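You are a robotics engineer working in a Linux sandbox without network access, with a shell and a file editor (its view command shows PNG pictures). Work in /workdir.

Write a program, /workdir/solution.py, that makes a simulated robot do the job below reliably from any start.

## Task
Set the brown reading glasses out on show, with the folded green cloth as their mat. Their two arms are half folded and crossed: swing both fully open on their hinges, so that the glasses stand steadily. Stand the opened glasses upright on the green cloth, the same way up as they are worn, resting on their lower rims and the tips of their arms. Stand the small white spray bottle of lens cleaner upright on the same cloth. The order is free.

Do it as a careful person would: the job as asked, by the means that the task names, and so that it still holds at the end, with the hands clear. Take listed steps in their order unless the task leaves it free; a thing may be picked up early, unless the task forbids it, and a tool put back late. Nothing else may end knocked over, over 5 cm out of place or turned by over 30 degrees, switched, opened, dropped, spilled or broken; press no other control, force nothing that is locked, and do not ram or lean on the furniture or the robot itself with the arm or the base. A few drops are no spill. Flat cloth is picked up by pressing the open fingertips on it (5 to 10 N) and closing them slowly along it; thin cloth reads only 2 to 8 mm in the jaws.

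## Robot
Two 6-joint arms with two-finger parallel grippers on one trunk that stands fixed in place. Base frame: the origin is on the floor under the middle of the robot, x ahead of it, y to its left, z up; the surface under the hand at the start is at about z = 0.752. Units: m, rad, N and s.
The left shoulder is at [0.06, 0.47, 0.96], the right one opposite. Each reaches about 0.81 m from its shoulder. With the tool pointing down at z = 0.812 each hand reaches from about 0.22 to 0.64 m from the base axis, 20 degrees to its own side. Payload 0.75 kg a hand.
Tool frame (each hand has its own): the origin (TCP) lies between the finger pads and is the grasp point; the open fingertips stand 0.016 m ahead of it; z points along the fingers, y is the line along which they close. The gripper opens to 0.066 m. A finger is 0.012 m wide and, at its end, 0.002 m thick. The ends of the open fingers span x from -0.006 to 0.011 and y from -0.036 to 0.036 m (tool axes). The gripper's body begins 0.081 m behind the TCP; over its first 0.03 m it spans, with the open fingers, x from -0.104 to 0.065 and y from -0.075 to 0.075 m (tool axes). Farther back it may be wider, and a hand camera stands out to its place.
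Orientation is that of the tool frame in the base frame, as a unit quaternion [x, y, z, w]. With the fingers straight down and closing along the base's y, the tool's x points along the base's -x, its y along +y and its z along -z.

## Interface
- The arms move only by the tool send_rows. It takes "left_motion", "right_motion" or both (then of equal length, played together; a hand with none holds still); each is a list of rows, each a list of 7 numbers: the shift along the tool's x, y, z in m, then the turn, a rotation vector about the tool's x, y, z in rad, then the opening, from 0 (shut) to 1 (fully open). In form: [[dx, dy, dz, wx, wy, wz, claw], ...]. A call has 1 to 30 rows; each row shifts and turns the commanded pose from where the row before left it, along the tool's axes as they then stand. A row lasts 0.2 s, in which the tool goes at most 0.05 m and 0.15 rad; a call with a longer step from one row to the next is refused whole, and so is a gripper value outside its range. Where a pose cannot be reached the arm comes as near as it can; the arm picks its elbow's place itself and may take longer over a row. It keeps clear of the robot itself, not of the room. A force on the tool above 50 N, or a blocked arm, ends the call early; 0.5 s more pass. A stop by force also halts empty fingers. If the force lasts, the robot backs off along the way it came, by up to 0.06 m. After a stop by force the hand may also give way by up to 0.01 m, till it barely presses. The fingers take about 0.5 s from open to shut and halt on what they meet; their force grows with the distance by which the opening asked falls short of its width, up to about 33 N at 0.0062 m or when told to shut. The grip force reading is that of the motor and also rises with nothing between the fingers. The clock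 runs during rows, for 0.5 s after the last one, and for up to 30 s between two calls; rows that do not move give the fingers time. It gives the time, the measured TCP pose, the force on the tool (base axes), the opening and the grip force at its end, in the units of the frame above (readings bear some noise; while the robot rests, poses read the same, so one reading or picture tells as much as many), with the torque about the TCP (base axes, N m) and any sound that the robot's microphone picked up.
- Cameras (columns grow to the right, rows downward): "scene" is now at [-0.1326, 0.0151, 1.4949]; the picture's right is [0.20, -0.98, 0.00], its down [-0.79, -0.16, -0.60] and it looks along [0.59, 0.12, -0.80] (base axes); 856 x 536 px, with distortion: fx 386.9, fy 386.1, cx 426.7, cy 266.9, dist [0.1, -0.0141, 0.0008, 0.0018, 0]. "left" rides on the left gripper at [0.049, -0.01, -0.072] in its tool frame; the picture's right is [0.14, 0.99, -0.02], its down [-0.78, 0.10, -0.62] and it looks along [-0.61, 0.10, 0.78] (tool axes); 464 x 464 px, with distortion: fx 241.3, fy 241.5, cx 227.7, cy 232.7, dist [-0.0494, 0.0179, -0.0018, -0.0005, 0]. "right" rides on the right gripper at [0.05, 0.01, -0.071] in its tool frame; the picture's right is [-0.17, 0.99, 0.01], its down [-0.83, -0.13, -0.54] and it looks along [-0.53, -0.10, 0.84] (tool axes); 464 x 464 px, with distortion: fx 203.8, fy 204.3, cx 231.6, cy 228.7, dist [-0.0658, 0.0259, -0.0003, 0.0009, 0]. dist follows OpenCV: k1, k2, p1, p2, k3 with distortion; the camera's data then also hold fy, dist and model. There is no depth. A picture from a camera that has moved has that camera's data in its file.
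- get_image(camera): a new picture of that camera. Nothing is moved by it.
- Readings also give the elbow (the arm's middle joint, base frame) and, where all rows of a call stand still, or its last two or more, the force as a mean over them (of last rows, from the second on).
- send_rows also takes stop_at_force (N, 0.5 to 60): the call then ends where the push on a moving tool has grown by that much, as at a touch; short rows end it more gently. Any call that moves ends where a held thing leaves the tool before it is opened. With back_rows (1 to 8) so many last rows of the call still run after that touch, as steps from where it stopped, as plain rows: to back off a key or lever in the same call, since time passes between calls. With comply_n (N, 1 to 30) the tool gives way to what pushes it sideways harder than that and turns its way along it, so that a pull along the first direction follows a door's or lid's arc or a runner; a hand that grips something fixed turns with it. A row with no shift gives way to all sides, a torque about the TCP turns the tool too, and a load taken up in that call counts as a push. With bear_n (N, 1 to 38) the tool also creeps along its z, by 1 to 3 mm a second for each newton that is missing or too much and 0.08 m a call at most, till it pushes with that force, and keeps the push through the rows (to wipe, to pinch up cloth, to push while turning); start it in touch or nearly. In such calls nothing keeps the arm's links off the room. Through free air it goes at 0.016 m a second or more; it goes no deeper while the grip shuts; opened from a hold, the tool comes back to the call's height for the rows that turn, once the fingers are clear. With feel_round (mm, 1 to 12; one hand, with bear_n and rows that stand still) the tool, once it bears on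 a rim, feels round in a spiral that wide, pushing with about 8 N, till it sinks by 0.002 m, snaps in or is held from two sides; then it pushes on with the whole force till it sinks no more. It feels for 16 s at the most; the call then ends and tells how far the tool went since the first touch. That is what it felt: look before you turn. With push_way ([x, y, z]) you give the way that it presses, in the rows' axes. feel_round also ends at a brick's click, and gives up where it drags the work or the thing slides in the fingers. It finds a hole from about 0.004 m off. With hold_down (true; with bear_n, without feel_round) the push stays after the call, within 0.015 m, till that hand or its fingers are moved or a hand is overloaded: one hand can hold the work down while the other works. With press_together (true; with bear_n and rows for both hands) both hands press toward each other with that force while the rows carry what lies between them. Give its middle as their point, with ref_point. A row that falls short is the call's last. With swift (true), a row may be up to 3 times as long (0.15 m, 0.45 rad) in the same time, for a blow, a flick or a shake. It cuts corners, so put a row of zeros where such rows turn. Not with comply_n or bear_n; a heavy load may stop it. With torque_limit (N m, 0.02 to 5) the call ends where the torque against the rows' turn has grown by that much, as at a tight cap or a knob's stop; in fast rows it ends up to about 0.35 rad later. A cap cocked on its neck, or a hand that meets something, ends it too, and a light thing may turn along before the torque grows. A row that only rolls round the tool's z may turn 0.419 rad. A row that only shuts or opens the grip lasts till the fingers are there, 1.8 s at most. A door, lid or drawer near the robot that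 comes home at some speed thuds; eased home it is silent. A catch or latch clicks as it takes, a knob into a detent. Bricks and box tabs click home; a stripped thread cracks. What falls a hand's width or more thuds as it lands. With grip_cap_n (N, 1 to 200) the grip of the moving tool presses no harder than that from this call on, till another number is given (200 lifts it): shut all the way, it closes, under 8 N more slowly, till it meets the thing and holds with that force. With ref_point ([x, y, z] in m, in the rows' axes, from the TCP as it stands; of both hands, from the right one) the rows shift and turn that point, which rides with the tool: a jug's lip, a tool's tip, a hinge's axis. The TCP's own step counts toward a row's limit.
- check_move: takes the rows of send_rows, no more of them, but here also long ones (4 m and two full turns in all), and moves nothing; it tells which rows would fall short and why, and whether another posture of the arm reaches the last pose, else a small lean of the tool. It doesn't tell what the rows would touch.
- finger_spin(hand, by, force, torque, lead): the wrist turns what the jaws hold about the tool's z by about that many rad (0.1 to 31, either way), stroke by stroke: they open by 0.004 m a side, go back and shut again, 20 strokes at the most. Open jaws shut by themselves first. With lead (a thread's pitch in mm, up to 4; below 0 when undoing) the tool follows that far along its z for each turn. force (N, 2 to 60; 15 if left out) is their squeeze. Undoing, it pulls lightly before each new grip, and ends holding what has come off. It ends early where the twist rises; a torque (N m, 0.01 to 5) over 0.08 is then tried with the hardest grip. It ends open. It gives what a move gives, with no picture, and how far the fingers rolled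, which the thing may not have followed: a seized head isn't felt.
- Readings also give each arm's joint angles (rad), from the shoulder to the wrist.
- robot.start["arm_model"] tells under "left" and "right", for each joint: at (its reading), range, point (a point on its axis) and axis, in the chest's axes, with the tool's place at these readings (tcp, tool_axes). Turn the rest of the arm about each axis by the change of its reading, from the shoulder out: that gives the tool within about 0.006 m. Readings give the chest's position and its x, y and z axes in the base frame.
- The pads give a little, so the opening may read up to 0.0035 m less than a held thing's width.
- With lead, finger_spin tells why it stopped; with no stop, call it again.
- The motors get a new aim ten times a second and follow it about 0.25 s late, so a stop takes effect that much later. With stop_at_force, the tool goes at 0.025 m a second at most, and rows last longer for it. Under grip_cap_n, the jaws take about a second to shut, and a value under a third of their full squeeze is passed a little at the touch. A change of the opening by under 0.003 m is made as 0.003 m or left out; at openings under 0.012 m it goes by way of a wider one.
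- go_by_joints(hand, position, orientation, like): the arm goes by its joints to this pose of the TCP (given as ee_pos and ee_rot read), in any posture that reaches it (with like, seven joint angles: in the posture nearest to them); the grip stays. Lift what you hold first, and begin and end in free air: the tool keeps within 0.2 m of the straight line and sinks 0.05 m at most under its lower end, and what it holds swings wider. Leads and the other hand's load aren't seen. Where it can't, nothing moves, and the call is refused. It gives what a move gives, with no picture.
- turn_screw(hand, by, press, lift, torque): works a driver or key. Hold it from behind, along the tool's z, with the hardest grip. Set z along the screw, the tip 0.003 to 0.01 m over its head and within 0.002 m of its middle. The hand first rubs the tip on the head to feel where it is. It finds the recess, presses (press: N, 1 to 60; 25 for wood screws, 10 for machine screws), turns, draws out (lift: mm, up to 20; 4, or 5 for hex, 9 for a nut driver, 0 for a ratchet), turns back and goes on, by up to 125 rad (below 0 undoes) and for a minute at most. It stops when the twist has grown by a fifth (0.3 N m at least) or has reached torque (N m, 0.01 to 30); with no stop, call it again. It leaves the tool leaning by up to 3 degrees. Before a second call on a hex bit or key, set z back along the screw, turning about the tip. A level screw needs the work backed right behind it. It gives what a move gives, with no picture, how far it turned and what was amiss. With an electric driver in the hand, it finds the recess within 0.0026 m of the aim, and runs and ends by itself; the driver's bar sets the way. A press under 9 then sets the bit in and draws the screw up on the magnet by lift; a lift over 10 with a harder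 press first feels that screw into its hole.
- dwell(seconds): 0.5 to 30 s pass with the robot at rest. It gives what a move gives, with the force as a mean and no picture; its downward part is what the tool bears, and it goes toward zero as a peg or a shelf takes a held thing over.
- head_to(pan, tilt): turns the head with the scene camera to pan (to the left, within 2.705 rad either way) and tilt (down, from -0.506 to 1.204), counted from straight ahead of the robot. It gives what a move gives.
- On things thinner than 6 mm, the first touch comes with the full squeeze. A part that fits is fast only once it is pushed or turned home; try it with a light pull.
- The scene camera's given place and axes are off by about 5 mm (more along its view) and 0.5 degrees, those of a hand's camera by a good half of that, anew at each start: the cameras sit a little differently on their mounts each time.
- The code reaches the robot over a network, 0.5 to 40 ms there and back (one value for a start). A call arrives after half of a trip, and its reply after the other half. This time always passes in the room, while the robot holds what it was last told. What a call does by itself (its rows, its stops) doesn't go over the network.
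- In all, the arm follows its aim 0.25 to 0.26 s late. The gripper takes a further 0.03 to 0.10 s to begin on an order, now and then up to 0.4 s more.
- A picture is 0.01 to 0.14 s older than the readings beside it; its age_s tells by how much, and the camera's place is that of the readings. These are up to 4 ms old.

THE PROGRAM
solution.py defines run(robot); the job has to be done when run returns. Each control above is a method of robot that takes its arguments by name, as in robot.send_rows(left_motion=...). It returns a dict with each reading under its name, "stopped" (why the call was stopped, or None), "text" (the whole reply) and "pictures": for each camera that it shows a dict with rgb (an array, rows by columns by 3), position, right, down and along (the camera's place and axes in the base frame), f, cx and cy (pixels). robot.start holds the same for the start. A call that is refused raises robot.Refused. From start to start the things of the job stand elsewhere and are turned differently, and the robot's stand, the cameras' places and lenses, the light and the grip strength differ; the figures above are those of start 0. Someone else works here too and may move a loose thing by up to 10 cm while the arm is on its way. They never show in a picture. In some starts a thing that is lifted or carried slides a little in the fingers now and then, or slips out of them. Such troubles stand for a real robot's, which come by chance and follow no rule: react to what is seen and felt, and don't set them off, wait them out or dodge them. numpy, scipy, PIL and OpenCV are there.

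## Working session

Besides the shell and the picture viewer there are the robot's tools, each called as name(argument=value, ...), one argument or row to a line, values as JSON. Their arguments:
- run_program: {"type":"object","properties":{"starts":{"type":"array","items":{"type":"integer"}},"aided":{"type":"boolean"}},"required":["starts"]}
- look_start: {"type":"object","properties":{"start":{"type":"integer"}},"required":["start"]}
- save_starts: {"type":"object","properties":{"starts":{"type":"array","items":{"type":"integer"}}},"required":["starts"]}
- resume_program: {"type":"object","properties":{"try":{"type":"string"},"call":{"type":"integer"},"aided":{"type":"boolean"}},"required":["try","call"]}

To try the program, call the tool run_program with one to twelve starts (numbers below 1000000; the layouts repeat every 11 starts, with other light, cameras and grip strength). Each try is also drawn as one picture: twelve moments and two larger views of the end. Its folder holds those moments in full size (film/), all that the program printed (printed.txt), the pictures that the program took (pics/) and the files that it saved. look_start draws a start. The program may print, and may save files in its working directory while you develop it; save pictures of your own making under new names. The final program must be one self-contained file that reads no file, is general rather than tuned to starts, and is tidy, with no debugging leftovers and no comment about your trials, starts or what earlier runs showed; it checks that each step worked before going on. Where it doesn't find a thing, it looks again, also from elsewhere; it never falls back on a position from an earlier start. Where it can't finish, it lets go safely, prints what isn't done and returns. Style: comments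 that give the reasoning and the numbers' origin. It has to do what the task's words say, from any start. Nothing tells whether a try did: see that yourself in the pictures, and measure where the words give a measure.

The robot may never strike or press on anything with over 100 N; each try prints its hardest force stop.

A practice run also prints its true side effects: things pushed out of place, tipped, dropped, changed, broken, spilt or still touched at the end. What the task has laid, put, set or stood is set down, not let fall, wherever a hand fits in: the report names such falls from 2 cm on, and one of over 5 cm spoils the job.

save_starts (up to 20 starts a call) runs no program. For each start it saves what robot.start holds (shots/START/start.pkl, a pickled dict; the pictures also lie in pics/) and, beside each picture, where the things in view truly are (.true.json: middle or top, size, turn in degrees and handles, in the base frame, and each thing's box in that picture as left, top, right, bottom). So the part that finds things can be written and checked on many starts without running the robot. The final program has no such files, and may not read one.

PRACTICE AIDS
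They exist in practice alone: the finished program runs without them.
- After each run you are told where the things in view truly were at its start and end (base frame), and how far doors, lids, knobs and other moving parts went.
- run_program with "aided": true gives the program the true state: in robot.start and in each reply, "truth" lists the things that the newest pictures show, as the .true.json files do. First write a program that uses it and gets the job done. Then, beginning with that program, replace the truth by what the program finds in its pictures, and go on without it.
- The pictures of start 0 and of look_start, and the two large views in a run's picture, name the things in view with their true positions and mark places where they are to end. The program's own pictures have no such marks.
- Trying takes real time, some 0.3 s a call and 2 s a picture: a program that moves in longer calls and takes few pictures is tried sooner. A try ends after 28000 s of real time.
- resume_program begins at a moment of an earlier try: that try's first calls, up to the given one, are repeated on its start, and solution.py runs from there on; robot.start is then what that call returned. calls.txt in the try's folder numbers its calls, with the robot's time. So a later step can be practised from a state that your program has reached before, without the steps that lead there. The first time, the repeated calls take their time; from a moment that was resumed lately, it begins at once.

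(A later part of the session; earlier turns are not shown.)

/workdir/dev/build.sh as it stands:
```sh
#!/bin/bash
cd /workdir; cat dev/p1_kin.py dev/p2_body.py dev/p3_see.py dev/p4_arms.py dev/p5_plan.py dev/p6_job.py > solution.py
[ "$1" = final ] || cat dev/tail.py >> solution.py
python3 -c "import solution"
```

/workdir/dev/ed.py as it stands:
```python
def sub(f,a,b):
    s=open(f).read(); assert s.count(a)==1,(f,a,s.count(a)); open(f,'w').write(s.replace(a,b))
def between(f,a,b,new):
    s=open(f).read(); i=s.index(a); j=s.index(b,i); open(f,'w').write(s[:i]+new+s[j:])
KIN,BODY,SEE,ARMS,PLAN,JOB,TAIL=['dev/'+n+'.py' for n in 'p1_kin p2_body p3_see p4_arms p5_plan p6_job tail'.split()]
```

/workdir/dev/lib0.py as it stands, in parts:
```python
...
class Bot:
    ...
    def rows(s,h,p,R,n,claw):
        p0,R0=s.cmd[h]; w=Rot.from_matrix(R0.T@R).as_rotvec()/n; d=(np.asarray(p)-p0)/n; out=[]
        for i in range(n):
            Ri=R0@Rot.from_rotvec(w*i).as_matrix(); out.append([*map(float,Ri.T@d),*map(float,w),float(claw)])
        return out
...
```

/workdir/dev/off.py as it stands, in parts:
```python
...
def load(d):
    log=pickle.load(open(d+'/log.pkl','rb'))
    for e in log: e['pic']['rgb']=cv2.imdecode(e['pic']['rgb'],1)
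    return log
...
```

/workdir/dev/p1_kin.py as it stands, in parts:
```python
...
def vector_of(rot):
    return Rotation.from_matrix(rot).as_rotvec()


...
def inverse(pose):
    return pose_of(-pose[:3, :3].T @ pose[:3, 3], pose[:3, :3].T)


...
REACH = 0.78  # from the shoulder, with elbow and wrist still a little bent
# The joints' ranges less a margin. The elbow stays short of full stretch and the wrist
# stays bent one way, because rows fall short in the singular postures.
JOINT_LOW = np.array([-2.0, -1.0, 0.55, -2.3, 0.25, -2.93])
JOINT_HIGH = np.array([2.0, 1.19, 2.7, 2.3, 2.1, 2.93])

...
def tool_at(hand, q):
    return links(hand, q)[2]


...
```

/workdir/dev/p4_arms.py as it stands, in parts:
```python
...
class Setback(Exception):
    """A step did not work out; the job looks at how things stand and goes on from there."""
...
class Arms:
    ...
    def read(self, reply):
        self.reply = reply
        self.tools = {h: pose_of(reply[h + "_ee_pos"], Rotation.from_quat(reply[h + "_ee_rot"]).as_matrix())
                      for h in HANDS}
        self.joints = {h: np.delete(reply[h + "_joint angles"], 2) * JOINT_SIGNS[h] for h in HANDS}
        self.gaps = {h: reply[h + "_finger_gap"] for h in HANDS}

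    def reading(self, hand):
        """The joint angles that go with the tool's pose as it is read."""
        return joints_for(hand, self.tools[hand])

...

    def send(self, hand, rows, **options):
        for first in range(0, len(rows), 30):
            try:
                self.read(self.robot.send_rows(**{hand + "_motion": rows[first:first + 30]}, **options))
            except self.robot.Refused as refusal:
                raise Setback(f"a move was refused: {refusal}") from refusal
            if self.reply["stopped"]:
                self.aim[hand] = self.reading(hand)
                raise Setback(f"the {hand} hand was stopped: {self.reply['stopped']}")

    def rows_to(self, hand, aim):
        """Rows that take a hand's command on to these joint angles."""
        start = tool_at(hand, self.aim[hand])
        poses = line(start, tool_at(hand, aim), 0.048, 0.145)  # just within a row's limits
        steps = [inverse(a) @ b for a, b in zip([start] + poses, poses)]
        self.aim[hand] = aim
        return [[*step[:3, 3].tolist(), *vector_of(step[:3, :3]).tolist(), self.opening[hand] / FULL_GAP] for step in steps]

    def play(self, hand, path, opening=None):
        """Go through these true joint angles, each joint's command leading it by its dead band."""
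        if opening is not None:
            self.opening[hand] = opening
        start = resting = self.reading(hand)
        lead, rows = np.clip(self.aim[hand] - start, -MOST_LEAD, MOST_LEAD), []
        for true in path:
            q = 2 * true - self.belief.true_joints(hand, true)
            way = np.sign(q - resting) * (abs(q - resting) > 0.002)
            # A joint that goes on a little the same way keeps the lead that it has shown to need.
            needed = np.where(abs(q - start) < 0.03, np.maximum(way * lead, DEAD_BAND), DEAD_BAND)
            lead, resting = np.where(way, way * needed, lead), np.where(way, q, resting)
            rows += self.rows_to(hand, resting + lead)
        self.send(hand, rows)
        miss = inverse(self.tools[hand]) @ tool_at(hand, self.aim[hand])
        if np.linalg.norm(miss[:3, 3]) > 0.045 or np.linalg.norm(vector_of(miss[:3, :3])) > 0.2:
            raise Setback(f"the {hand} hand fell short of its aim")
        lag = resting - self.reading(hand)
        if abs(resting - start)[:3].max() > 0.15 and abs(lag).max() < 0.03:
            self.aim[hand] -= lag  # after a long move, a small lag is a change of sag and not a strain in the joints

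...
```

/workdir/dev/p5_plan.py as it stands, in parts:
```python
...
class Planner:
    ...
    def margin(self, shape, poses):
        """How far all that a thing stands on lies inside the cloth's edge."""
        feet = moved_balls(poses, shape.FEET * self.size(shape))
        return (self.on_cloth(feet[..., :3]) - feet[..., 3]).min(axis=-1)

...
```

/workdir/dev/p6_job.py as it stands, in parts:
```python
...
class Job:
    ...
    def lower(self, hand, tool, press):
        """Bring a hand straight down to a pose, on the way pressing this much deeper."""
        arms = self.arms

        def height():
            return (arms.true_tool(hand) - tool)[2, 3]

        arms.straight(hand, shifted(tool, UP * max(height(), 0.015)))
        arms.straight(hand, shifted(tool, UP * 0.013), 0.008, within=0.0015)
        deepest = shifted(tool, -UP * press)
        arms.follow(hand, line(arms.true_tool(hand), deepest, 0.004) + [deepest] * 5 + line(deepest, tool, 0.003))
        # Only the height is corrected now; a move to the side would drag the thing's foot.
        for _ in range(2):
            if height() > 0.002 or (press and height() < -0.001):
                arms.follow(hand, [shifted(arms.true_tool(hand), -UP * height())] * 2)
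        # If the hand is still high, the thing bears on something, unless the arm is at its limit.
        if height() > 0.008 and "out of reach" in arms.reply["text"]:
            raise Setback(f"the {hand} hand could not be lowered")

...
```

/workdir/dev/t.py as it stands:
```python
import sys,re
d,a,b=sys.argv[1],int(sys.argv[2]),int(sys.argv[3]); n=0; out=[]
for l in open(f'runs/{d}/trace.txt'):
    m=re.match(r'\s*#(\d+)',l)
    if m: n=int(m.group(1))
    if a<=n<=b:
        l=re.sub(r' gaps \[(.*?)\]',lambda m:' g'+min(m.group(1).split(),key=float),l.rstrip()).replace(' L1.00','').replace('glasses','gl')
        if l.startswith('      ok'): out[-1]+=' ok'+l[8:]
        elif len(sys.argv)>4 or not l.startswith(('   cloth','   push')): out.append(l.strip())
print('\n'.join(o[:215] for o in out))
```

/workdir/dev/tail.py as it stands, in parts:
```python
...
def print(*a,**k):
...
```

```bash
cd /workdir && sed -n 330,700p dev/p3_see.py; sed -n 252,284p dev/p5_plan.py
```

```text
    def likeness(self, view, eye, state):
        inside = np.mgrid[-0.06:0.061:0.02, -0.06:0.061:0.02, 0.01:0.011].reshape(3, -1).T
        return float(np.median(self.colours(view, eye, state, inside, view.green)) > 0.15)

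    def evidence(self, view, width):
        rgb = blur(view.rgb.astype(np.float32), 0.8)
        green = np.clip((rgb[..., 1] - np.maximum(rgb[..., 0], rgb[..., 2])), -5, None)
        return squashed([abs(a - b) for a, b in flanks(green, 1.5)], 8)


GLASSES, BOTTLE, CLOTH = Glasses(), Bottle(), Cloth()


# ---------------------------------------------------------------- fitting a shape to a picture

class Fit:
    """A state that explains a picture, and how well it does."""

    def __init__(self, shape, state, free, information, surprise, parts, seen, strength):
        self.shape, self.state, self.free, self.information = shape, state, free, information
        self.parts, self.seen, self.strength = parts, seen, strength
        self.likeness = 1.0
        self.jumped = []  # the folds that were found far from where they were expected
        self.surprise = surprise  # standard deviations from what was expected

    def share_seen(self, part=None):
        return self.seen.mean() if part is None else self.seen[self.parts == part].mean()

    def support(self, part=None):
        """Mean evidence (0..1) on the visible outline."""
        chosen = self.seen if part is None else self.seen & (self.parts == part)
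        return self.strength[chosen].sum() / (chosen.sum() + 2)

    def lacking(self):
        """Which of the two arms or sides are in sight, yet not to be found where the outline has them."""
        return [part for part in (1, 2)
                if self.seen[self.parts == part].sum() > 15 and self.support(part) < 0.57 * self.shape.PLAIN]

    def is_plain(self, share):
        """Whether this share of the outline is in sight and has evidence."""
        return self.share_seen() > share and self.support() > self.shape.PLAIN and not self.lacking()

    def is_absent(self):
        """Whether the picture lacks a thing that it ought to show. That much can be told even between the fingers."""
        return self.share_seen() > 0.1 and self.support() < 0.77 * self.shape.PLAIN

    def merit(self):
        """For ranking rivals: how much of the whole outline has clear evidence."""
        return self.likeness * np.where(self.seen, np.minimum(self.strength / 0.55, 1), 0.4).mean()


class Matcher:
    """Lays the outline of one shape on one picture, as seen from the camera pose `eye`."""

    def __init__(self, shape, view, eye, points):
        """`points` are about where the outline will lie; they tell which breadths of wire to expect."""
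        self.shape, self.view, self.eye = shape, view, eye
        points = apply(inverse(eye), points)
        octaves = self.octaves(points[view.shows(points)])
        self.finest, self.broadest = np.percentile(octaves, [10, 95]).round().astype(int) if len(octaves) else (0, 0)
        self.maps = np.array([shape.evidence(view, FINEST_WIRE * 2 ** octave) * view.clear
                              for octave in range(self.finest, self.broadest + 1)])
        self.softened = {}
        self.random = np.random.default_rng(0)

    def octaves(self, points):
        """How often the finest breadth has to be doubled to match a wire at these points in the camera's axes."""
        breadth = self.shape.WIRE * self.view.focal[0] / np.maximum(points[..., 2], 0.02)
        return np.log2(np.maximum(breadth / FINEST_WIRE, 1))

    def soft(self, level):
        """Evidence spread by `level` pixels, less its surroundings so that clutter earns nothing."""
        if level not in self.softened:
            disc = cv2.getStructuringElement(cv2.MORPH_ELLIPSE, (2 * int(0.6 * level) + 1,) * 2)
            spread = [np.array([blur(cv2.dilate(m * m, disc), 0.6 * level) for m in maps]) for maps in self.maps]
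            self.softened[level] = np.array([maps - 0.7 * blur(maps.mean(axis=0), 2 + level)
                                             for maps in spread]) * self.view.clear
        return self.softened[level]

    def outline(self, state, every=1):
        return tuple(a[::every] for a in self.shape.outline_from(self.eye, state))

    def drawn(self, states, outline):
        """For each of many states: the outline's pixels, its directions, and which evidence maps apply there."""
        points, tangents, parts = outline
        both = self.shape.placed(states, np.vstack([points, points + 1e-3 * tangents]), np.tile(parts, 2))
        points, ahead = np.split(apply(inverse(self.eye), both), 2, axis=1)
        pixels = self.view.pixels(points)
        directions = self.view.pixels(ahead) - pixels
        bins = np.rint(np.arctan2(directions[..., 1], directions[..., 0]) * BINS / np.pi).astype(int) % BINS
        octaves = np.clip(np.rint(self.octaves(points)), self.finest, self.broadest).astype(int)
        return pixels, directions, octaves - self.finest, bins

    def scores(self, states, outline, level):
        scores = []
        for batch in np.array_split(states, len(states) // 3000 + 1):
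            pixels, _, octaves, bins = self.drawn(batch, outline)
            scores.append(self.soft(level)[(octaves, bins, *self.view.cells(pixels))].mean(axis=1))
        return np.concatenate(scores)

    def slopes(self, state, outline):
        """The outline's derivatives by the state, in grains: pixels, or more where a wire looks broad."""
        pixels, _, octaves, _ = self.drawn(state + 1e-5 * np.eye(len(state) + 1, len(state), -1), outline)
        grains = np.maximum(1, FINEST_WIRE * 2 ** (self.finest + octaves[0]) / 4.5)
        return (pixels[1:] - pixels[0]).transpose(1, 2, 0) / 1e-5 / grains[:, None, None], grains

    def climb(self, mean, cov, crowd):
        """The best state within the expected scatter: keep the best guesses and scatter them ever less."""
        outline = self.outline(mean, every=2)
        in_sight = self.view.clear[self.view.cells(self.drawn(mean[None], outline)[0][0])] > 0
        slopes = self.slopes(mean, outline)[0][in_sight]
        metric = np.einsum("pik,pil->kl", slopes, slopes) / (len(slopes) + 1)
        scatter = np.sqrt(np.trace(metric @ cov))  # in pixels
        states = mean + self.draw(1.5 * cov, crowd)
        states[0] = mean
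        for level in [n for n in (8, 5, 5, 3, 3, 2, 2, 1) if n <= max(3, scatter / 2)]:
            best = states[np.argsort(-self.scores(states, outline, level))[:crowd // 80]]
            step = np.linalg.inv(np.linalg.inv(cov) * 4 + metric * 8 / level ** 2)
            states = np.vstack([best, np.repeat(best, 20, axis=0) + self.draw(step, 20 * len(best))])
        return best[0]

    def draw(self, cov, count):
        return self.random.standard_normal((count, len(cov))) @ np.linalg.cholesky(cov).T

    def peaks(self, state, outline, grains, reach):
        """At each point of the outline: its pixel and normal, and the offset and strength of the best evidence."""
        pixels, directions, octaves, bins = (a[0] for a in self.drawn(state[None], outline))
        normals = unit(directions)[:, ::-1] * [-1, 1]
        steps = np.arange(-reach, reach + 0.01, 0.25)
        grid = (pixels[:, None] + (normals * grains[:, None])[:, None] * steps[:, None]).astype(np.float32)
        profiles = np.array([[cv2.remap(m, grid, None, cv2.INTER_CUBIC) for m in maps] for maps in self.maps])
        profiles = profiles[octaves, bins, np.arange(len(pixels))]
        best = (profiles * np.exp(-0.2 * (steps / reach) ** 4)).argmax(axis=1)
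        inner = (best > 0) & (best < len(steps) - 1)
        return pixels, normals, steps[best], np.maximum(profiles[np.arange(len(best)), best], 0) * inner

    def refine(self, state, mean, cov):
        """Robust least squares on the distances across the outline, held by the expectation."""
        prior = np.linalg.inv(cov)
        clear = cv2.erode(self.view.clear, np.ones((5, 5), np.uint8))
        for reach in (4, 3, 3, 2.5, 2.5, 2.5):
            outline = self.outline(state)
            slopes, grains = self.slopes(state, outline)
            pixels, normals, offsets, strength = self.peaks(state, outline, grains, reach)
            seen = clear[self.view.cells(pixels)] > 0
            near = 1 / (1 + (offsets / (0.4 * reach)) ** 2)
            # Neighbouring points err together, so each counts as if it were only good to 1.3 pixels.
            weights = seen * near * np.minimum(strength / 0.6, 1) ** 2 / 1.3 ** 2
            across = np.einsum("pi,pik->pk", normals, slopes)
            information = across.T @ (weights[:, None] * across)
            free = information @ state + across.T @ (weights * offsets)
            state = np.linalg.solve(information + prior, free + prior @ mean)
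        surprise = np.sqrt((state - mean) @ prior @ (state - mean))
        strength *= np.exp(-(offsets / 1.5) ** 4)
        return Fit(self.shape, state, free, information, surprise, outline[2], seen, strength)

    def fit(self, mean, cov, crowd=2500, spreads=(0.02, 0.2, 1)):
        """The best of the fits begun near the expectation and far from it; a far one has to be clearly better."""
        fits = [self.refine(self.climb(mean, cov * spread, crowd), mean, cov) for spread in spreads]
        fit = max(fits, key=lambda fit: fit.merit() - 0.006 * fit.surprise ** 2)
        if self.shape is GLASSES and fit.support(0) > 0.33 and fit.lacking():
            fit = self.with_swung_arms(fit, mean, cov.copy())
        fit.likeness = self.shape.likeness(self.view, self.eye, fit.state)
        return fit

    def with_swung_arms(self, fit, mean, cov):
        """Where the glasses' front is found without an arm, seek that arm at every fold."""
        state, folds = fit.state, [SIZE + part for part in fit.lacking()]
        for fold in folds:
            states = np.tile(state, (86, 1))
            states[:, fold] = np.arange(86) * DEG
            state = states[self.scores(states, self.outline(state), 1).argmax()]
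        cov[folds, folds] += ANY_FOLD ** 2
        swung = self.refine(state, mean, cov)
        swung.jumped = folds
        return swung if swung.merit() > fit.merit() + 0.05 and not swung.lacking() else fit

    def search(self, places, like, sizes, yaws, sigma, count):
        """Try the state `like` at all these places, sizes and yaws, and fit the best `count` of them."""
        places = places[self.view.shows(apply(inverse(self.eye), places))]
        if len(places) == 0:
            return []
        states = np.tile(like, (len(places), len(sizes), yaws, 1))
        states[..., :3] = places[:, None, None]
        # Yaws count from the way to the camera, so that one outline serves for a round thing.
        states[..., 3] += heading((self.eye[:3, 3] - places).T)[:, None, None] + np.arange(yaws) * 2 * np.pi / yaws
        states[..., 6] = np.array(sizes)[:, None]
        outline = self.outline(states[len(states) // 2, 0, 0])
        states = states.reshape(-1, len(like))
        pixels_per_m = self.view.focal[0] / np.linalg.norm(places.mean(axis=0) - self.eye[:3, 3])
        level = int(np.clip(round(0.7 * SEARCH_STEP * pixels_per_m), 2, 8))
        states = self.shape.shortlist(self.view, self.eye, states, level)
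        if len(states) == 0:
            return []
        for every, keep in ((max(len(outline[0]) // 13, 1), 800 * count), (2, 60 * count)):
            if len(states) > keep:
                states = states[np.argsort(-self.scores(states, [a[::every] for a in outline], level))[:keep]]
        states = states[np.argsort(-self.scores(states, outline, level))]
        fits = []
        while len(states) and len(fits) < count:
            if self.shape.likeness(self.view, self.eye, states[0]) > 0.4:
                fits.append(self.fit(states[0], np.diag(np.square(sigma)), 800, [1]))
                states = states[(np.linalg.norm(states[:, :2] - states[0, :2], axis=1) > 0.02)
                                | (abs(wrap(states[:, 3] - states[0, 3])) > 0.3)]
            else:
                states = states[1:]
        return fits


# ---------------------------------------------------------------- what the robot believes

class Belief:
    """One Kalman filter over the things, the desk's height and the robot's own errors.

    The joints' true angles differ from their readings by offsets and by sag, and the cameras
    sit a little off their given places. Every outline that is fitted tells about all of these,
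    so the arms calibrate themselves as they look. A held thing is kept relative to its hand."""

    def __init__(self, joints=None):
        self.x, self.cov, self.at = np.zeros(0), np.zeros((0, 0)), {}
        self.holder = {}
        self.reset("desk", [0.75], [0.05])  # about 0.752, give or take 8 percent
        self.reset("view", np.zeros(6), np.ones(6))
        self.reset("scene camera", np.zeros(6), [0.004, 0.004, 0.008] + [0.45 * DEG] * 3)
        for hand in HANDS:
            self.reset(hand, np.zeros(9), np.array([1.2, 1.5, 2, 3, 3, 3, 0.7, 0.7, 0.7]) * DEG)
            self.reset(hand + " camera", np.zeros(6), [0.002, 0.002, 0.003] + [0.3 * DEG] * 3)
        for hand, q in (joints or {}).items():
            # The fingertips lie degrees but only millimetres from their reading: the offsets largely cancel.
            self.learn_zero(lambda x: (tool_at(hand, self.true_joints(hand, q, x)) - tool_at(hand, q))[:3, 3],
                            [0.005] * 3)

    def __getitem__(self, name):
        return self.x[self.at[name]].copy()

    def __contains__(self, name):
        return name in self.at

    def copy(self):
        return copy.deepcopy(self)

    def restore(self, earlier):
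        vars(self).update(vars(earlier.copy()))

    def sigma(self, name):
        return np.sqrt(np.diag(self.cov)[self.at[name]])

    def reset(self, name, mean, sigma, which=slice(None)):
        """Start (some of) a block's numbers afresh."""
        if name not in self.at:
            self.at[name] = np.arange(len(self.x), len(self.x) + len(mean))
            self.x, self.cov = np.r_[self.x, mean], block_diag(self.cov, np.eye(len(mean)))
        index = self.at[name][which]
        self.cov[index, :] = self.cov[:, index] = 0
        self.x[index], self.cov[index, index] = mean, np.square(sigma)

    def loosen(self, name, sigma, which=POSE):
        """Allow for an unknown change of some of a block's numbers."""
        index = self.at[name][which]
        self.cov[index, index] += np.square(sigma)

    def slip(self, name, sigma):
        """Allow for a held thing having slid along the tool's axes and turned about them."""
        index, undo, state = self.at[name][:6], self.holder[name][1], self[name]
        _, slopes = self.linear(lambda six: pose_state(inverse(undo) @ nudge(six) @ undo @ state_pose(state), state),
                                np.zeros(6))
        self.cov[np.ix_(index, index)] += slopes @ np.diag(np.square(sigma)) @ slopes.T

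    def linear(self, function, x):
        """Value and derivatives of a function of the filter's numbers."""
        value = np.atleast_1d(function(x))
        return value, np.column_stack([(function(x + step) - value) / 1e-6 for step in 1e-6 * np.eye(len(x))])

    def learn(self, function, information, free):
        """Take in a measurement of function(x), given as information matrix and vector."""
        x = self.x
        for _ in range(3):
            value, slopes = self.linear(function, x)
            spread = self.cov @ slopes.T
            gain = spread @ np.linalg.inv(np.eye(len(value)) + information @ slopes @ spread)
            x = self.x + gain @ (free - information @ (value + slopes @ (self.x - x)))
        cov = self.cov - gain @ information @ spread.T
        self.x, self.cov = x, (cov + cov.T) / 2

    def learn_zero(self, function, sigma):
        self.learn(function, np.diag(1 / np.square(sigma)), np.zeros(len(sigma)))

    def true_joints(self, hand, q, x=None):
        errors = (self.x if x is None else x)[self.at[hand]]
        # Sag grows with the level lever of what hangs beyond shoulder, elbow and wrist.
        upper, fore = np.sin(q[1] + ELBOW_CRANK), np.sin(q[1] + q[2])
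        tool = np.sin(q[1] + q[2]) * np.cos(q[4]) + np.cos(q[1] + q[2]) * np.sin(q[4]) * np.cos(q[3])
        sag = errors[6:] * [upper - 0.7, fore - 1 + tool / 3, tool]
        return q + errors[:6] + [0, sag[0], sag[1], 0, sag[2], 0]

    def correction(self, hand, q, x=None):
        """What turns a pose that is read at the joint angles q into the true one."""
        return tool_at(hand, self.true_joints(hand, q, x)) @ inverse(tool_at(hand, q))

    def eye(self, view, x=None):
        """The true pose of a picture's camera."""
        x = self.x if x is None else x
        eye = view.given @ nudge(x[self.at[view.camera + " camera"]] + x[self.at["view"]])
        return self.correction(view.camera, view.joints[view.camera], x) @ eye if view.camera in HANDS else eye

    def pose(self, name, arms, x=None):
        """A thing's pose, with the arms as they stand in `arms` (a view or the robot)."""
        pose = state_pose((self.x if x is None else x)[self.at[name]])
        if name in self.holder:
            hand, undo = self.holder[name]
            pose = self.correction(hand, arms.joints[hand], x) @ arms.tools[hand] @ undo @ pose
        return pose

    def hand_over(self, name, arms, hand):
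        """From now on the thing rides with this hand, or (None) stays where it is."""
        index, pose = self.at[name][:6], self.pose(name, arms)
        near = pose_state(pose, self[name])
        undo = None if hand is None else inverse(arms.tools[hand])

        def rewritten(x):
            pose = self.pose(name, arms, x)
            if hand is not None:
                pose = inverse(self.correction(hand, arms.joints[hand], x)) @ pose
            x = x.copy()
            x[index] = pose_state(pose, near)
            return x

        self.x, slopes = self.linear(rewritten, self.x)
        self.cov = slopes @ self.cov @ slopes.T
        self.holder.pop(name, None)
        if hand is not None:
            self.holder[name] = hand, undo

    def begin(self, view):
        """Open a new picture. Play in the joints puts each one a little off the calibration."""
        shift, turn = (0.001, 0.3 * DEG) if view.camera in HANDS else (0.0003, 0.03 * DEG)
        self.reset("view", np.zeros(6), [shift] * 3 + [turn] * 3)
        view.mask_robot(self.eye(view), {hand: self.true_joints(hand, view.joints[hand]) for hand in HANDS})

    def apparent(self, name, view):
        """The function that gives a thing's state as it seems from where the camera is now believed to be."""
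        eye = self.eye(view)
        near = pose_state(self.pose(name, view), self[name])
        return lambda x: np.r_[pose_state(eye @ inverse(self.eye(view, x)) @ self.pose(name, view, x), near),
                               x[self.at[name][6:]]]

    def expect(self, name, view):
        mean, slopes = self.linear(self.apparent(name, view), self.x)
        return mean, slopes @ self.cov @ slopes.T + 1e-10 * np.eye(len(mean))

    def match(self, shape, view):
        """Fit a thing near where it is expected."""
        mean, cov = self.expect(shape.name, view)
        eye = self.eye(view)
        points, _, parts = shape.outline_from(eye, mean)
        return Matcher(shape, view, eye, shape.placed(mean[None], points, parts)[0]).fit(mean, cov)

    def accept(self, shape, view, fit):
        self.loosen(shape.name, ANY_FOLD, fit.jumped)
        self.learn(self.apparent(shape.name, view), fit.information, fit.free)

            chart = Chart(self, shape, hand, hold, start, shifted(goals, UP * (height - CLOTH.TOP)), height)
            total = costs + chart.costs[:len(goals)] + (height - CARRY_HEIGHT) / 0.05
            plans.append((total.min(), chart, total.argmin()))
        return min(plans, key=lambda plan: plan[0])

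    def to_spare_place(self, shape, hand, yaw):
        """Chart and index of a bare place on the desk, as near as may be to where both hands reach well."""
        chart = Chart(self, shape, hand, self.hold_of(shape, hand), self.pose(shape))
        balls = moved_balls(chart.poses, shape.balls(self.belief[shape.name]))
        off_cloth = -(self.on_cloth(balls[..., :3]) + balls[..., 3]).max(axis=1)
        down = shifted(chart.poses, -UP * CARRY_HEIGHT) @ chart.hold
        costs = (chart.costs + np.clip((0.03 if shape is GLASSES else 0.09) - off_cloth, 0, None) / 0.005
                 + np.minimum(self.landing(shape, hand, down), 100)
                 + np.linalg.norm((chart.poses[:, :2, 3] - [0.35, 0]) * [1.5, 1], axis=1) / 0.08
                 + abs(np.sin(heading(chart.poses[:, :3, 0].T) - yaw)))
        return chart, costs.argmin()

    # ------------------------------------------------------------ grasps

    def grasps(self, shape, to_open):
        """Families of like holds (tool poses in the thing's axes), each with the holds' costs."""
        size = self.size(shape)
        if shape is GLASSES:
            # Across the bridge. Leaning out of the lenses' plane tips the glasses. Leaning within
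            # it is harmless, and makes room for the other hand if an arm is to be opened.
            across, arms = np.arange(-16, 21, 4), np.vstack([self.arm_wire(part) for part in GLASSES.SIDES])
            for along, roll in itertools.product((-46, -36, -18, 0, 18, 36, 46), (0, np.pi)):
                holds = np.array([pose_of(GLASSES.GRASP * size, rot_x(a * DEG) @ leaning(0, along * DEG, roll))
                                  for a in across])
                room = ball_gap(hand_balls(holds, OPEN_GAP[shape]), arms)
                yield holds, (((abs(along) - 38 * to_open) / 38) ** 2 + abs(across / 10) ** 1.5
                              + np.minimum(penalty(room, 0.018, 0.012), 10)
                              + max(along * np.cos(roll) / 55, 0) ** 2)  # on the underside the camera nears the hinge
```

```bash
cd /workdir && python3 - <<'E'
exec(open('dev/ed.py').read())
between(ARMS,'    def send(self, hand, rows, **options):','    def rows_to(','''    def send(self, hand, rows, **options):
        """Play rows that lead to the hand's aim, and check that it got there."""
        goal, slack = tool_at(hand, self.aim[hand]), 0.045  # well over what lead, sag and pressing account for
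        for first in range(0, len(rows), 30):
            try:
                self.read(self.robot.send_rows(**{hand + "_motion": rows[first:first + 30]}, **options))
            except self.robot.Refused as refusal:
                self.aim[hand] = self.reading(hand)
                raise Setback(f"a move was refused: {refusal}") from refusal
            if self.reply["stopped"] or self.met_limit():  # the remaining rows are void
                self.aim[hand], slack = self.reading(hand), 0.02
                break
        if self.reply["stopped"]:
            raise Setback(f"the {hand} hand was stopped: {self.reply['stopped']}")
        miss = inverse(self.tools[hand]) @ goal
        if np.linalg.norm(miss[:3, 3]) > slack or np.linalg.norm(vector_of(miss[:3, :3])) > 0.2:
            raise Setback(f"the {hand} hand fell short of its aim")

    def met_limit(self):
        return "out of reach" in self.reply["text"]

''')
sub(ARMS,'''        miss = inverse(self.tools[hand]) @ tool_at(hand, self.aim[hand])
        if np.linalg.norm(miss[:3, 3]) > 0.045 or np.linalg.norm(vector_of(miss[:3, :3])) > 0.2:
            raise Setback(f"the {hand} hand fell short of its aim")
        lag = resting - self.reading(hand)
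        if abs(resting - start)[:3].max() > 0.15 and abs(lag).max() < 0.03:
''','''        lag = resting - self.reading(hand)
        if abs(resting - start)[:3].max() > 0.15 and abs(lag).max() < 0.03 and not self.met_limit():
''')
sub(JOB,'height() > 0.008 and "out of reach" in arms.reply["text"]','height() > 0.008 and arms.met_limit()')
sub(KIN,'''# The joints' ranges less a margin. The elbow stays short of full stretch and the wrist
# stays bent one way, because rows fall short in the singular postures.
JOINT_LOW = np.array([-2.0,''','''# The joints' ranges less a margin. The waist keeps the arm ahead of the head's mast. The elbow stays
# short of full stretch and the wrist stays bent one way, because rows fall short in the singular postures.
JOINT_LOW = np.array([-1.7,''')
sub(KIN,'JOINT_HIGH = np.array([2.0,','JOINT_HIGH = np.array([1.7,')
E
dev/build.sh; cat dev/t22.py; cat dev/sim.py | head -120
```

```text
exec(open('dev/off.py').read()); cnt=0
for d in sorted(glob.glob('runs/'+(sys.argv[1] if len(sys.argv)>1 else '0[12]*')+'/log.pkl')):
    log=pickle.load(open(d,'rb'))
    if not isinstance(log[0],dict): continue
    cnt+=1; last={}; rel={}; o=[]
    for e in log:
        H=e['belief'][3]
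        for k,nm in(('reading glasses','glasses'),('spray bottle','bottle'),('folded cleaning cloth','cloth')):
            t=e['truth'].get(k)
            if nm in H: last.pop(k,None)
            else: rel.pop(k,None)
            if not t: continue
            c=np.array(t['centre'])
            if nm in H:
                h=H[nm][0]; r=Rotation.from_quat(e['read'][h+'_ee_rot']).inv().apply(c-e['read'][h+'_ee_pos'])
                if k in rel and np.linalg.norm(r-rel[k])>.012: o.append(f"slide {nm}@{e['n']} {np.linalg.norm(r-rel[k])*1e3:.0f}")
                rel[k]=r
            else:
                if k in last and np.linalg.norm(c-last[k])>.012: o.append(f"moved {nm}@{e['n']} {np.linalg.norm(c-last[k])*1e3:.0f}")
                last[k]=c
    if o: print(d[5:-8],*o[:4])
print(cnt)
# kinematic dry run of the job on saved starts: sim.py [v] [rSEED] starts... (or half index h0/h1)
exec(open('dev/off.py').read()); np.set_printoptions(precision=2); import builtins
args=sys.argv[1:]; V='v' in args; seed=[int(a[1:]) for a in args if a[0]=='r']
N=[int(a) for a in args if a.isdigit()]
if not N:
    seen=set()
    for n in SHOTS:
        k=tuple((true_state(shot(n)[1],'cloth')[:2]*50).round())
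        if k not in seen: seen.add(k); N.append(n)
    N=N[int([a for a in args if a[0]=='h'][0][1])::2]
class R: Refused=Exception
class F:
    likeness=1
    def share_seen(s,p=None): return 1
def play(A,hand,path,opening=None):
    if opening is not None: A.opening[hand]=A.gaps[hand]=opening
    P=J.planner; tools=np.array([tool_at(hand,q) for q in path]); b=arm_balls(hand,tools,A.gaps[hand]); x,y,z,r=np.moveaxis(b,-1,0)
    S['rows']+=len(path); note('plate',block_gap(b,x-PLATFORM_EDGE,z-PLATFORM_TOP).min()); note('arms',ball_gap(b,P.arm_now(OTHER[hand])).min()); note('room',joint_room(np.array(path)).min())
    if V and joint_room(np.array(path)).min()<-.001:
        import traceback; print('  ',hand,[f.name for f in traceback.extract_stack()[-5:-1]],np.array(path)[joint_room(np.array(path)).argmin()],joint_room(np.array(path)).argmin(),len(path))
    for sh in (GLASSES,BOTTLE):
        if A.belief.holder.get(sh.name,[0])[0]==hand: b=np.concatenate([b,moved_balls(tools@inverse(P.hold_of(sh,hand)),sh.balls(A.belief[sh.name]))],axis=1)
    for t in CL:
        l=abs((b[...,:3]-t['centre'])@rot_z(t['yaw']*DEG))-np.array(t['size'])/2; note('clutter',block_gap(b,*np.moveaxis(l,-1,0)).min(),t['name'][:5])
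    A.reply={'text':''}; A.joints=dict(A.joints); A.tools=dict(A.tools); A.joints[hand]=np.array(path[-1]); A.tools[hand]=tools[-1]
def note(k,v,w=''):
    if v<S.get(k,(9,))[0]: S[k]=(v,(log or [''])[-1]+w)
def grip(A,hand,o,**k): A.opening[hand]=A.gaps[hand]=float(o[-1])
Arms.play=play; Arms.grip=grip; Arms.picture=lambda A,c:1; Lookout.see=lambda *a,**k:F(); Lookout.misses=lambda *a:False; Job.holds_body=lambda *a:True; Job.feel_bottle=Arms.ease=lambda *a:None
Job.props_bottle=lambda *a:False
def wrapf(name,tag):
    f=getattr(Job,name)
    def g(s,*a,**k):
        log.append(tag(*a)); r=f(s,*a,**k)
        if name=='open_arm':
            if r: s.belief.reset('glasses',0,.01,6+a[0])
            else: log[-1]+='x'
        if name=='pick_up': log[-1]+=r[0]
        return r
    setattr(Job,name,g)
wrapf('pick_up',lambda sh,*a:sh.name[0].upper()); wrapf('open_arm',lambda p,*a:f'o{p}'); wrapf('set_aside',lambda *a:'aside'); wrapf('stand_on_cloth',lambda *a:'c')
for nm in('to_push','to_cloth'):
    def mk(f):
        def g(s,*a):
            r=f(s,*a)
            if log[-1][0] in 'oc': log[-1]+=f'({r[0]:.1f})'
            return r
        return g
    setattr(Planner,nm,mk(getattr(Planner,nm)))
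def setup(n,sd=None):
    global J,S,log,CL
    s,T=shot(n); R.start=s; J=Job(R); B=J.belief; S={'rows':0}; log=[]; B.cov*=1e-6
    for h in HANDS: J.arms.tools[h]=tool_at(h,J.arms.joints[h])
    CL=[t for k,t in T.items() if 'size' in t and 'yaw' in t and not any(w in k for w in('reading','spray','cloth','cord'))]
    for sh in THINGS: t=true_state(T,sh.name); B.reset(sh.name,t,np.full(len(t),1e-4))
    B.reset('desk',[B['bottle'][2]],[1e-5]); J.lookout.lost.clear()
    for sh in(GLASSES,BOTTLE): J.planner.found_at[sh]=J.lookout.middle(sh)[:2]
    if sd is not None and sd>=100:
        rng=np.random.default_rng(sd*1000+n); P=J.planner; g,c=P.goals(GLASSES); B.x[B.at['glasses']]=np.r_[pose_state(g[rng.choice(np.where(c<.5)[0])],np.zeros(6)),B['glasses'][6],0,0]; b0=B['bottle']
        for _ in range(999):
            p=b0[:2]+(B['cloth'][:2]-b0[:2])*rng.uniform(.1,1.1)+rng.normal(0,.04,2); B.x[B.at['bottle']]=np.r_[p,b0[2]+.016*b0[6],rng.uniform(-3.14,3.14),0,np.pi/2,b0[6]]; b=P.thing_balls(but=GLASSES); oc=P.on_cloth(b[:,:3])
            if oc[:3].min()>0: B.x[B.at['bottle'][2]]+=.011
            if (oc[:3].min()>0 or oc.max()<-.02) and b[:,0].min()>.22 and ball_gap(b,P.thing_balls(but=BOTTLE))>0: break
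    elif sd is not None:
        rng=np.random.default_rng(sd*1000+n); sh=(GLASSES,BOTTLE,GLASSES)[sd%3]; x0=B.x.copy()
        for _ in range(99):
            B.x=x0.copy(); a=rng.uniform(0,7); B.x[B.at[sh.name][[0,1,3]]]+=np.r_[rng.uniform(.03,.1)*np.r_[np.cos(a),np.sin(a)],rng.uniform(-.6,.6)]
            b=J.planner.thing_balls(but=(BOTTLE if sh is GLASSES else GLASSES))
            if ball_gap(b,J.planner.thing_balls(but=sh))>.03 and all(block_gap(b,*(abs((b[:,:3]-t['centre'])@rot_z(t['yaw']*DEG))-np.array(t['size'])/2).T)>.02 for t in CL) and min(np.linalg.norm((B[sh.name][:2]-SHOULDER[h][:2])) for h in HANDS)<.69: break
        else: B.x=x0
if 'lib' not in args:
  for n in N:
   for sd in seed or [None]:
    setup(n,sd); t0=time.time(); end='STUCK'
    for _ in range(9):
        try:
            if J.next_step(): end='ok'; break
        except Setback as e: end='SETBACK '+str(e); break
    warn=[f'{k} {S[k][0]*1e3:.0f}@{S[k][1]}' for k,l in(('plate',.008),('arms',.005),('clutter',.012),('room',-.001)) if S.get(k,(9,))[0]<l]
    if V or warn or end!='ok' or len(log)>10: print(n,*([] if sd is None else [f'r{sd}']),end,*log[:15],'|',*warn,flush=True)
```

run_program(
  starts=[328],
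  aided=true,
)

```text
start 328: the program ran to its end; ended at 227 s after 119 calls; force stops 0; side effects: none; picture: runs/036_start328/film.png
truly, at the start (base frame, m): reading glasses left temple middle [0.472, -0.064, 0.762], turned to 34.8 degrees (shut 84.0, open 0.0); reading glasses right temple middle [0.5, -0.053, 0.762], turned to 40.7 degrees (shut 88.0, open 0.0); reading glasses middle [0.475, 0.009, 0.762], turned -168.0 degrees; folded cleaning cloth middle [0.285, 0.186, 0.748]; spray bottle middle [0.487, 0.153, 0.782], turned -88.0 degrees; spray cap middle [0.487, 0.153, 0.838], turned -88.0 degrees; spray pump middle [0.487, 0.153, 0.79], turned -88.0 degrees; lens brush middle [0.593, -0.203, 0.747], turned -72.0 degrees; cleaner lid middle [0.543, -0.379, 0.832], turned to -0.0 degrees (shut 0.0, open 98.0); ultrasonic cleaner middle [0.532, -0.38, 0.781], turned -86.0 degrees; cleaner start button middle [0.486, -0.444, 0.823], slid to -0.0 (shut 0.0, open 0.002); grey sunglasses middle [0.617, 0.253, 0.757], turned -95.0 degrees; blue glasses case middle [0.61, 0.254, 0.75], turned -94.0 degrees; blue glasses case lid middle [0.663, 0.251, 0.788], turned to 100.0 degrees (shut 0.0, open 100.0)
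truly, at the end (base frame, m): reading glasses left temple middle [0.342, 0.124, 0.775], turned to -0.0 degrees (shut 84.0, open 0.0); reading glasses right temple middle [0.273, 0.234, 0.777], turned to -0.0 degrees (shut 88.0, open 0.0); reading glasses middle [0.233, 0.133, 0.774], turned -58.0 degrees; folded cleaning cloth middle [0.285, 0.186, 0.748]; spray bottle middle [0.288, 0.165, 0.792], turned -117.0 degrees; cleaner start button middle [0.486, -0.444, 0.823], slid to -0.0 (shut 0.0, open 0.002); cleaner lid middle [0.543, -0.379, 0.832], turned to -0.0 degrees (shut 0.0, open 98.0); refill cap middle [0.481, -0.63, 0.837], turned -74.0 degrees; ultrasonic cleaner middle [0.532, -0.38, 0.781], turned -86.0 degrees; keyboard middle [0.727, -0.435, 1.027], turned -84.0 degrees; silver sunglasses middle [0.557, 0.597, 0.757], turned -72.0 degrees; brown glasses case lid middle [0.596, 0.608, 0.79], turned to 94.0 degrees (shut 0.0, open 94.0); refill bottle middle [0.481, -0.63, 0.791], turned -74.0 degrees; spray button middle [0.285, 0.165, 0.852], slid to -0.0 (shut 0.0, open 0.004); brown glasses case middle [0.55, 0.594, 0.75], turned -73.0 degrees; spray cap middle [0.285, 0.165, 0.849], turned -117.0 degrees
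truly, parts that move: reading glasses left temple turns from 84 (shut) to 0 (open) degrees: 34.8 at the start, -0 to 34.8 on the way, -0 at the end; reading glasses right temple turns from 88 (shut) to 0 (open) degrees: 40.7 at the start, -0 to 41.2 on the way, -0 at the end; cleaner lid turns from 0 (shut) to 98 (open) degrees: -0 at the start, -0 to -0 on the way, -0 at the end; cleaner start button slides from 0 (shut) to 2 (open) mm: -0 at the start, -0 to -0 on the way, -0 at the end; blue glasses case lid turns from 0 (shut) to 100 (open) degrees: 100 at the start, 100 to 100 on the way, 100 at the end; brown glasses case lid turns from 0 (shut) to 94 (open) degrees: 94 at the start, 94 to 94 on the way, 94 at the end; thumb stick turns from 0 (shut) to 20 (open) degrees: 0 at the start, 0 to 0 on the way, 0 at the end; grey sunglasses right temple turns from 88 (shut) to 0 (open) degrees: 88.5 at the start, 88.5 to 88.5 on the way, 88.5 at the end
Done.
TRUE feet [6 1 5 17] z 15 tilt [1 2] fold [-0.0 -0.0] bottle tilt 2 in 60
cpu 26 desk 0.743 [0.1 -0.1 0.0 -1.0 -0.2 0.6] [0.8 -0.2 -0.1 -1.5 -0.3 -1.6]
```

```bash
cd /workdir && python3 dev/t22.py '03[3-6]*'; (timeout 550 python3 dev/sim.py h0 > /tmp/s0.txt 2>&1 & timeout 550 python3 dev/sim.py h1 > /tmp/s1.txt 2>&1; wait); cat /tmp/s0.txt /tmp/s1.txt | cut -c1-200
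```

```text
033_start302 slide glasses@74 13
033_start304 slide glasses@31 22 slide glasses@61 19
034_start316 slide glasses@35 14
035_start323 slide glasses@33 12 slide glasses@61 37
035_start324 slide glasses@64 15
25
1 ok Gr o1(0.8) o2(0.5) c(inf) aside Gl c(0.3) Bl c(0.6) | room -59@c(0.6)
8 ok Gr o1(4.3) o2(1.0) c(0.8) Br c(0.6) | room -111@G
3 ok Gr o1(1.5) o2(0.7) c(inf) aside Gr c(0.3) Br c(0.5) | clutter 11@Ggame 
17 ok Gl o1(3.9) o2(1.1) c(0.4) Bl c(0.6) | clutter 11@Glens 
9 ok Gl o1(3.9) o2(0.7) c(3.1) Bl c(0.4) | room -6@c(3.1)
```

```bash
cd /workdir && python3 dev/t.py 035_start323 26 76 | cut -c1-170; python3 dev/sim.py v 1 8 9 | cut -c1-200
```

```text
#26 l:gl sup 0.62 seen 0.75 sur 1.6 [0.54 0.50 0.75] g26.1
#30 l:gl sup 0.68 seen 0.49 sur 2.1 [0.41 0.62 0.78] g2.4
#30 t=65 open_arm 2 left
#33 r:gl sup 0.60 seen 0.70 sur 1.4 [0.69 0.60 0.44] g2.4 ok [392 26 734 167 0 2 114 43 34] err [-0.6 -7.3 3.6 -0.5 0.5 -0.2 -1.5 0.2 0.7] fold [42.3 33.2]
#35 r:gl sup 0.64 seen 0.42 sur 1.6 [0.71 0.58 0.48] g0.0 ok [389 26 733 167 -0 2 114 43 34] err [-3.4 -6.5 2.2 -1.1 0.3 -0.2 -1.1 0.4 0.3] fold [42.3 33.2]
#43 r:gl sup 0.58 seen 0.63 sur 1.1 [0.65 0.60 0.44] g2.4 ok [390 26 734 167 1 3 115 43 -1] err [-2.3 -7.2 3.6 -1.4 1.7 0.3 -0.0 0.6 -1.1] fold [42.0 -0.0]
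#43 t=87 open_arm 1 left
#46 r:gl sup 0.68 seen 0.75 sur 0.7 [0.68 0.58 0.71] g2.4 ok [390 26 733 166 1 3 114 42 -0] err [-2.2 -6.9 2.7 -0.9 1.3 0.7 -0.4 0.2 -0.5] fold [42.0 -0.0]
#48 r:gl sup 0.72 seen 0.56 sur 1.2 [0.71 0.65 0.67] g0.0 ok [390 26 731 167 -0 3 115 42 -0] err [-2.5 -6.4 0.3 -0.6 0.5 0.4 -0.0 0.0 -0.3] fold [42.0 -0.0]
#56 r:gl sup 0.70 seen 0.82 sur 1.1 [0.67 0.63 0.74] g2.4 ok [386 27 731 167 0 3 115 -0 0] err [-4.6 -6.2 0.4 -0.2 0.9 0.8 0.1 -0.1 0.3] fold [0.0 -0.0]
#56 t=108 stand_on_cloth gl left
#61 r:gl sup 0.62 seen 0.63 sur 1.1 [0.47 0.56 0.74] g2.4 ok [296 62 731 46 -1 1 115 -0 0] err [0.2 -4.2 -0.1 -0.0 -1.4 0.8 -1.0 -0.4 0.2] fold [0.0 0.0]
#61 r:cloth sup 0.64 seen 0.74 sur 1.5 [0.64] g2.4 ok [280 69 696 -45 0 -1 94] err [-0.5 -1.9 2.7 -0.1 0.2 -0.5 0.8]
#61 t=130 put_down gl left
#73 l:gl sup 0.57 seen 0.98 sur 1.9 [0.57 0.61 0.45] g65.7 ok [296 60 711 45 2 1 115 -0 0] err [-0.6 -5.0 1.8 -0.3 0.8 0.9 -0.5 -0.1 0.0] fold [-0.0 0.0]
#73 l:cloth sup 0.51 seen 0.91 sur 1.7 [0.51] g65.7 ok [279 69 696 -44 0 -0 94] err [-1.2 -2.4 3.1 0.1 0.1 -0.3 0.7]
#73 t=148 pick_up bottle
grasp left z [0.06 0.50 -0.87] x [-0.11 -0.86 -0.50]
#76 l:bottle sup 0.76 seen 1.00 sur 0.7 [0.70 0.74 0.76] g65.7 ok [522 142 698 -161 0 0 94] err [-3.9 -2.3 3.0 0.0 0.5 0.0 0.5]
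   left ['stand_on_cloth', 'put_down', 'withdraw', 'follow'] [-0.93  1.01  0.63  0.45  2.16 -2.48] 5 6
   left ['put_down', 'look', 'view_of', 'travel'] [-0.93  0.95  0.63  0.45  2.16 -2.48] 0 31
1 ok Gr o1(0.8) o2(0.5) c(inf) aside Gl c(0.3) Bl c(0.6) | room -59@c(0.6)
   right ['g', 'pick_up', 'take', 'follow'] [ 0.46  0.81  1.17 -0.1   0.37 -3.04] 3 4
   right ['set_out_glasses', 'g', 'open_arm', 'follow'] [ 0.46  0.81  1.17 -0.1   0.37 -3.04] 0 30
8 ok Gr o1(4.3) o2(1.0) c(0.8) Br c(0.6) | room -111@G
   left ['stand_on_cloth', 'put_down', 'withdraw', 'follow'] [-1.07  1.03  0.81 -0.05  2.11 -0.06] 5 6
   left ['put_down', 'look', 'view_of', 'travel'] [-1.07  0.97  0.81 -0.05  2.11 -0.06] 0 29
9 ok Gl o1(3.9) o2(0.7) c(3.1) Bl c(0.4) | room -6@c(3.1)
```

```bash
cd /workdir && python3 -c "
import pickle; s=pickle.load(open('shots/0/start.pkl','rb')); m=s['arm_model']['right']; print([j['range'] for j in (m['joints'] if 'joints' in m else m) ] if not isinstance(m,dict) or 'joints' in m else m)"; (timeout 570 python3 dev/sim.py r0 r1 r2 h0 > /tmp/s0.txt 2>&1 & timeout 570 python3 dev/sim.py r0 r1 r2 h1 > /tmp/s1.txt 2>&1; wait); cat /tmp/s0.txt /tmp/s1.txt | cut -c1-200
```

```text
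{'at': [0.88174, 0.1679, 0.0, 1.33256, 0.0014, 1.65684, 0.88], 'range': [[-3.05433, 3.05433], [-1.81514, 1.22173], [0.0, 0.0], [0.03491, 3.10669], [-3.05433, 3.05433], [-1.8326, 2.19911], [-3.05433, 3.05433]], 'point': [[0.06, -0.47, -0.0481], [0.06, -0.47, 0.0], [0.06, -0.47, 0.0], [0.1292, -0.386, 0.2858], [0.2561, -0.232, 0.2999], [0.3195, -0.155, 0.307], [0.3183, -0.1562, 0.2022]], 'axis': [[0.0, 0.0, 1.0], [-0.7718, 0.6359, 0.0], [0.0, 0.0, 0.0], [-0.7718, 0.6359, 0.0], [0.6343, 0.7699, 0.0704], [-0.7719, 0.6358, 0.0014], [-0.011, -0.0112, -0.9999]], 'slides': [False, False, False, False, False, False, False], 'tcp': [0.3174, -0.1573, 0.1072], 'tool_axes': [[-0.9999, -0.001, 0.0102], [-0.0011, 0.9999, -0.0111], [-0.0102, -0.0112, -0.9999]]}
1 r0 ok Gr o1(0.7) o2(0.5) c(inf) aside Gl c(0.3) Bl c(0.6) | room -46@c(0.6)
1 r1 ok Gr o1(0.8) o2(0.5) c(inf) aside Gl c(0.3) Bl c(0.6) | room -59@c(0.6)
1 r2 ok Gr o1(0.7) o2(0.5) c(inf) aside Gl c(0.3) Bl c(0.6) | room -46@c(0.6)
5 r0 SETBACK no hand reaches the glasses G |
5 r2 SETBACK no hand reaches the glasses G |
8 r1 ok Gr o1(4.3) o2(1.0) c(0.8) Br c(0.4) | room -111@G
218 r1 ok Bl aside Gl o2(inf)x aside Gl o2(2.1) o1(1.0) c(0.9) Bl c(0.5) |
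109 r0 ok Gl o1(2.1) o2(0.8) c(0.5) Bl c(1.2) | room -17@o1(2.1)
3 r1 ok Gr o1(1.5) o2(0.6) c(inf) aside Gr c(0.3) Bl c(1.0) | clutter 11@Ggame 
223 r0 SETBACK no hand reaches the glasses G |
17 r1 ok Gl o1(3.9) o2(1.1) c(0.4) Bl c(1.4) | clutter 11@Glens  room -129@c(1.4)
17 r2 ok Gl o1(4.4) o2(1.1) c(0.4) Bl c(0.6) | room -124@G
9 r1 ok Gl o1(3.9) o2(0.7) c(3.1) Bl c(1.1) | room -6@c(3.1)
9 r2 ok Gl o1(3.8) o2(0.7) c(3.1) Bl c(0.4) | room -6@c(3.1)
```

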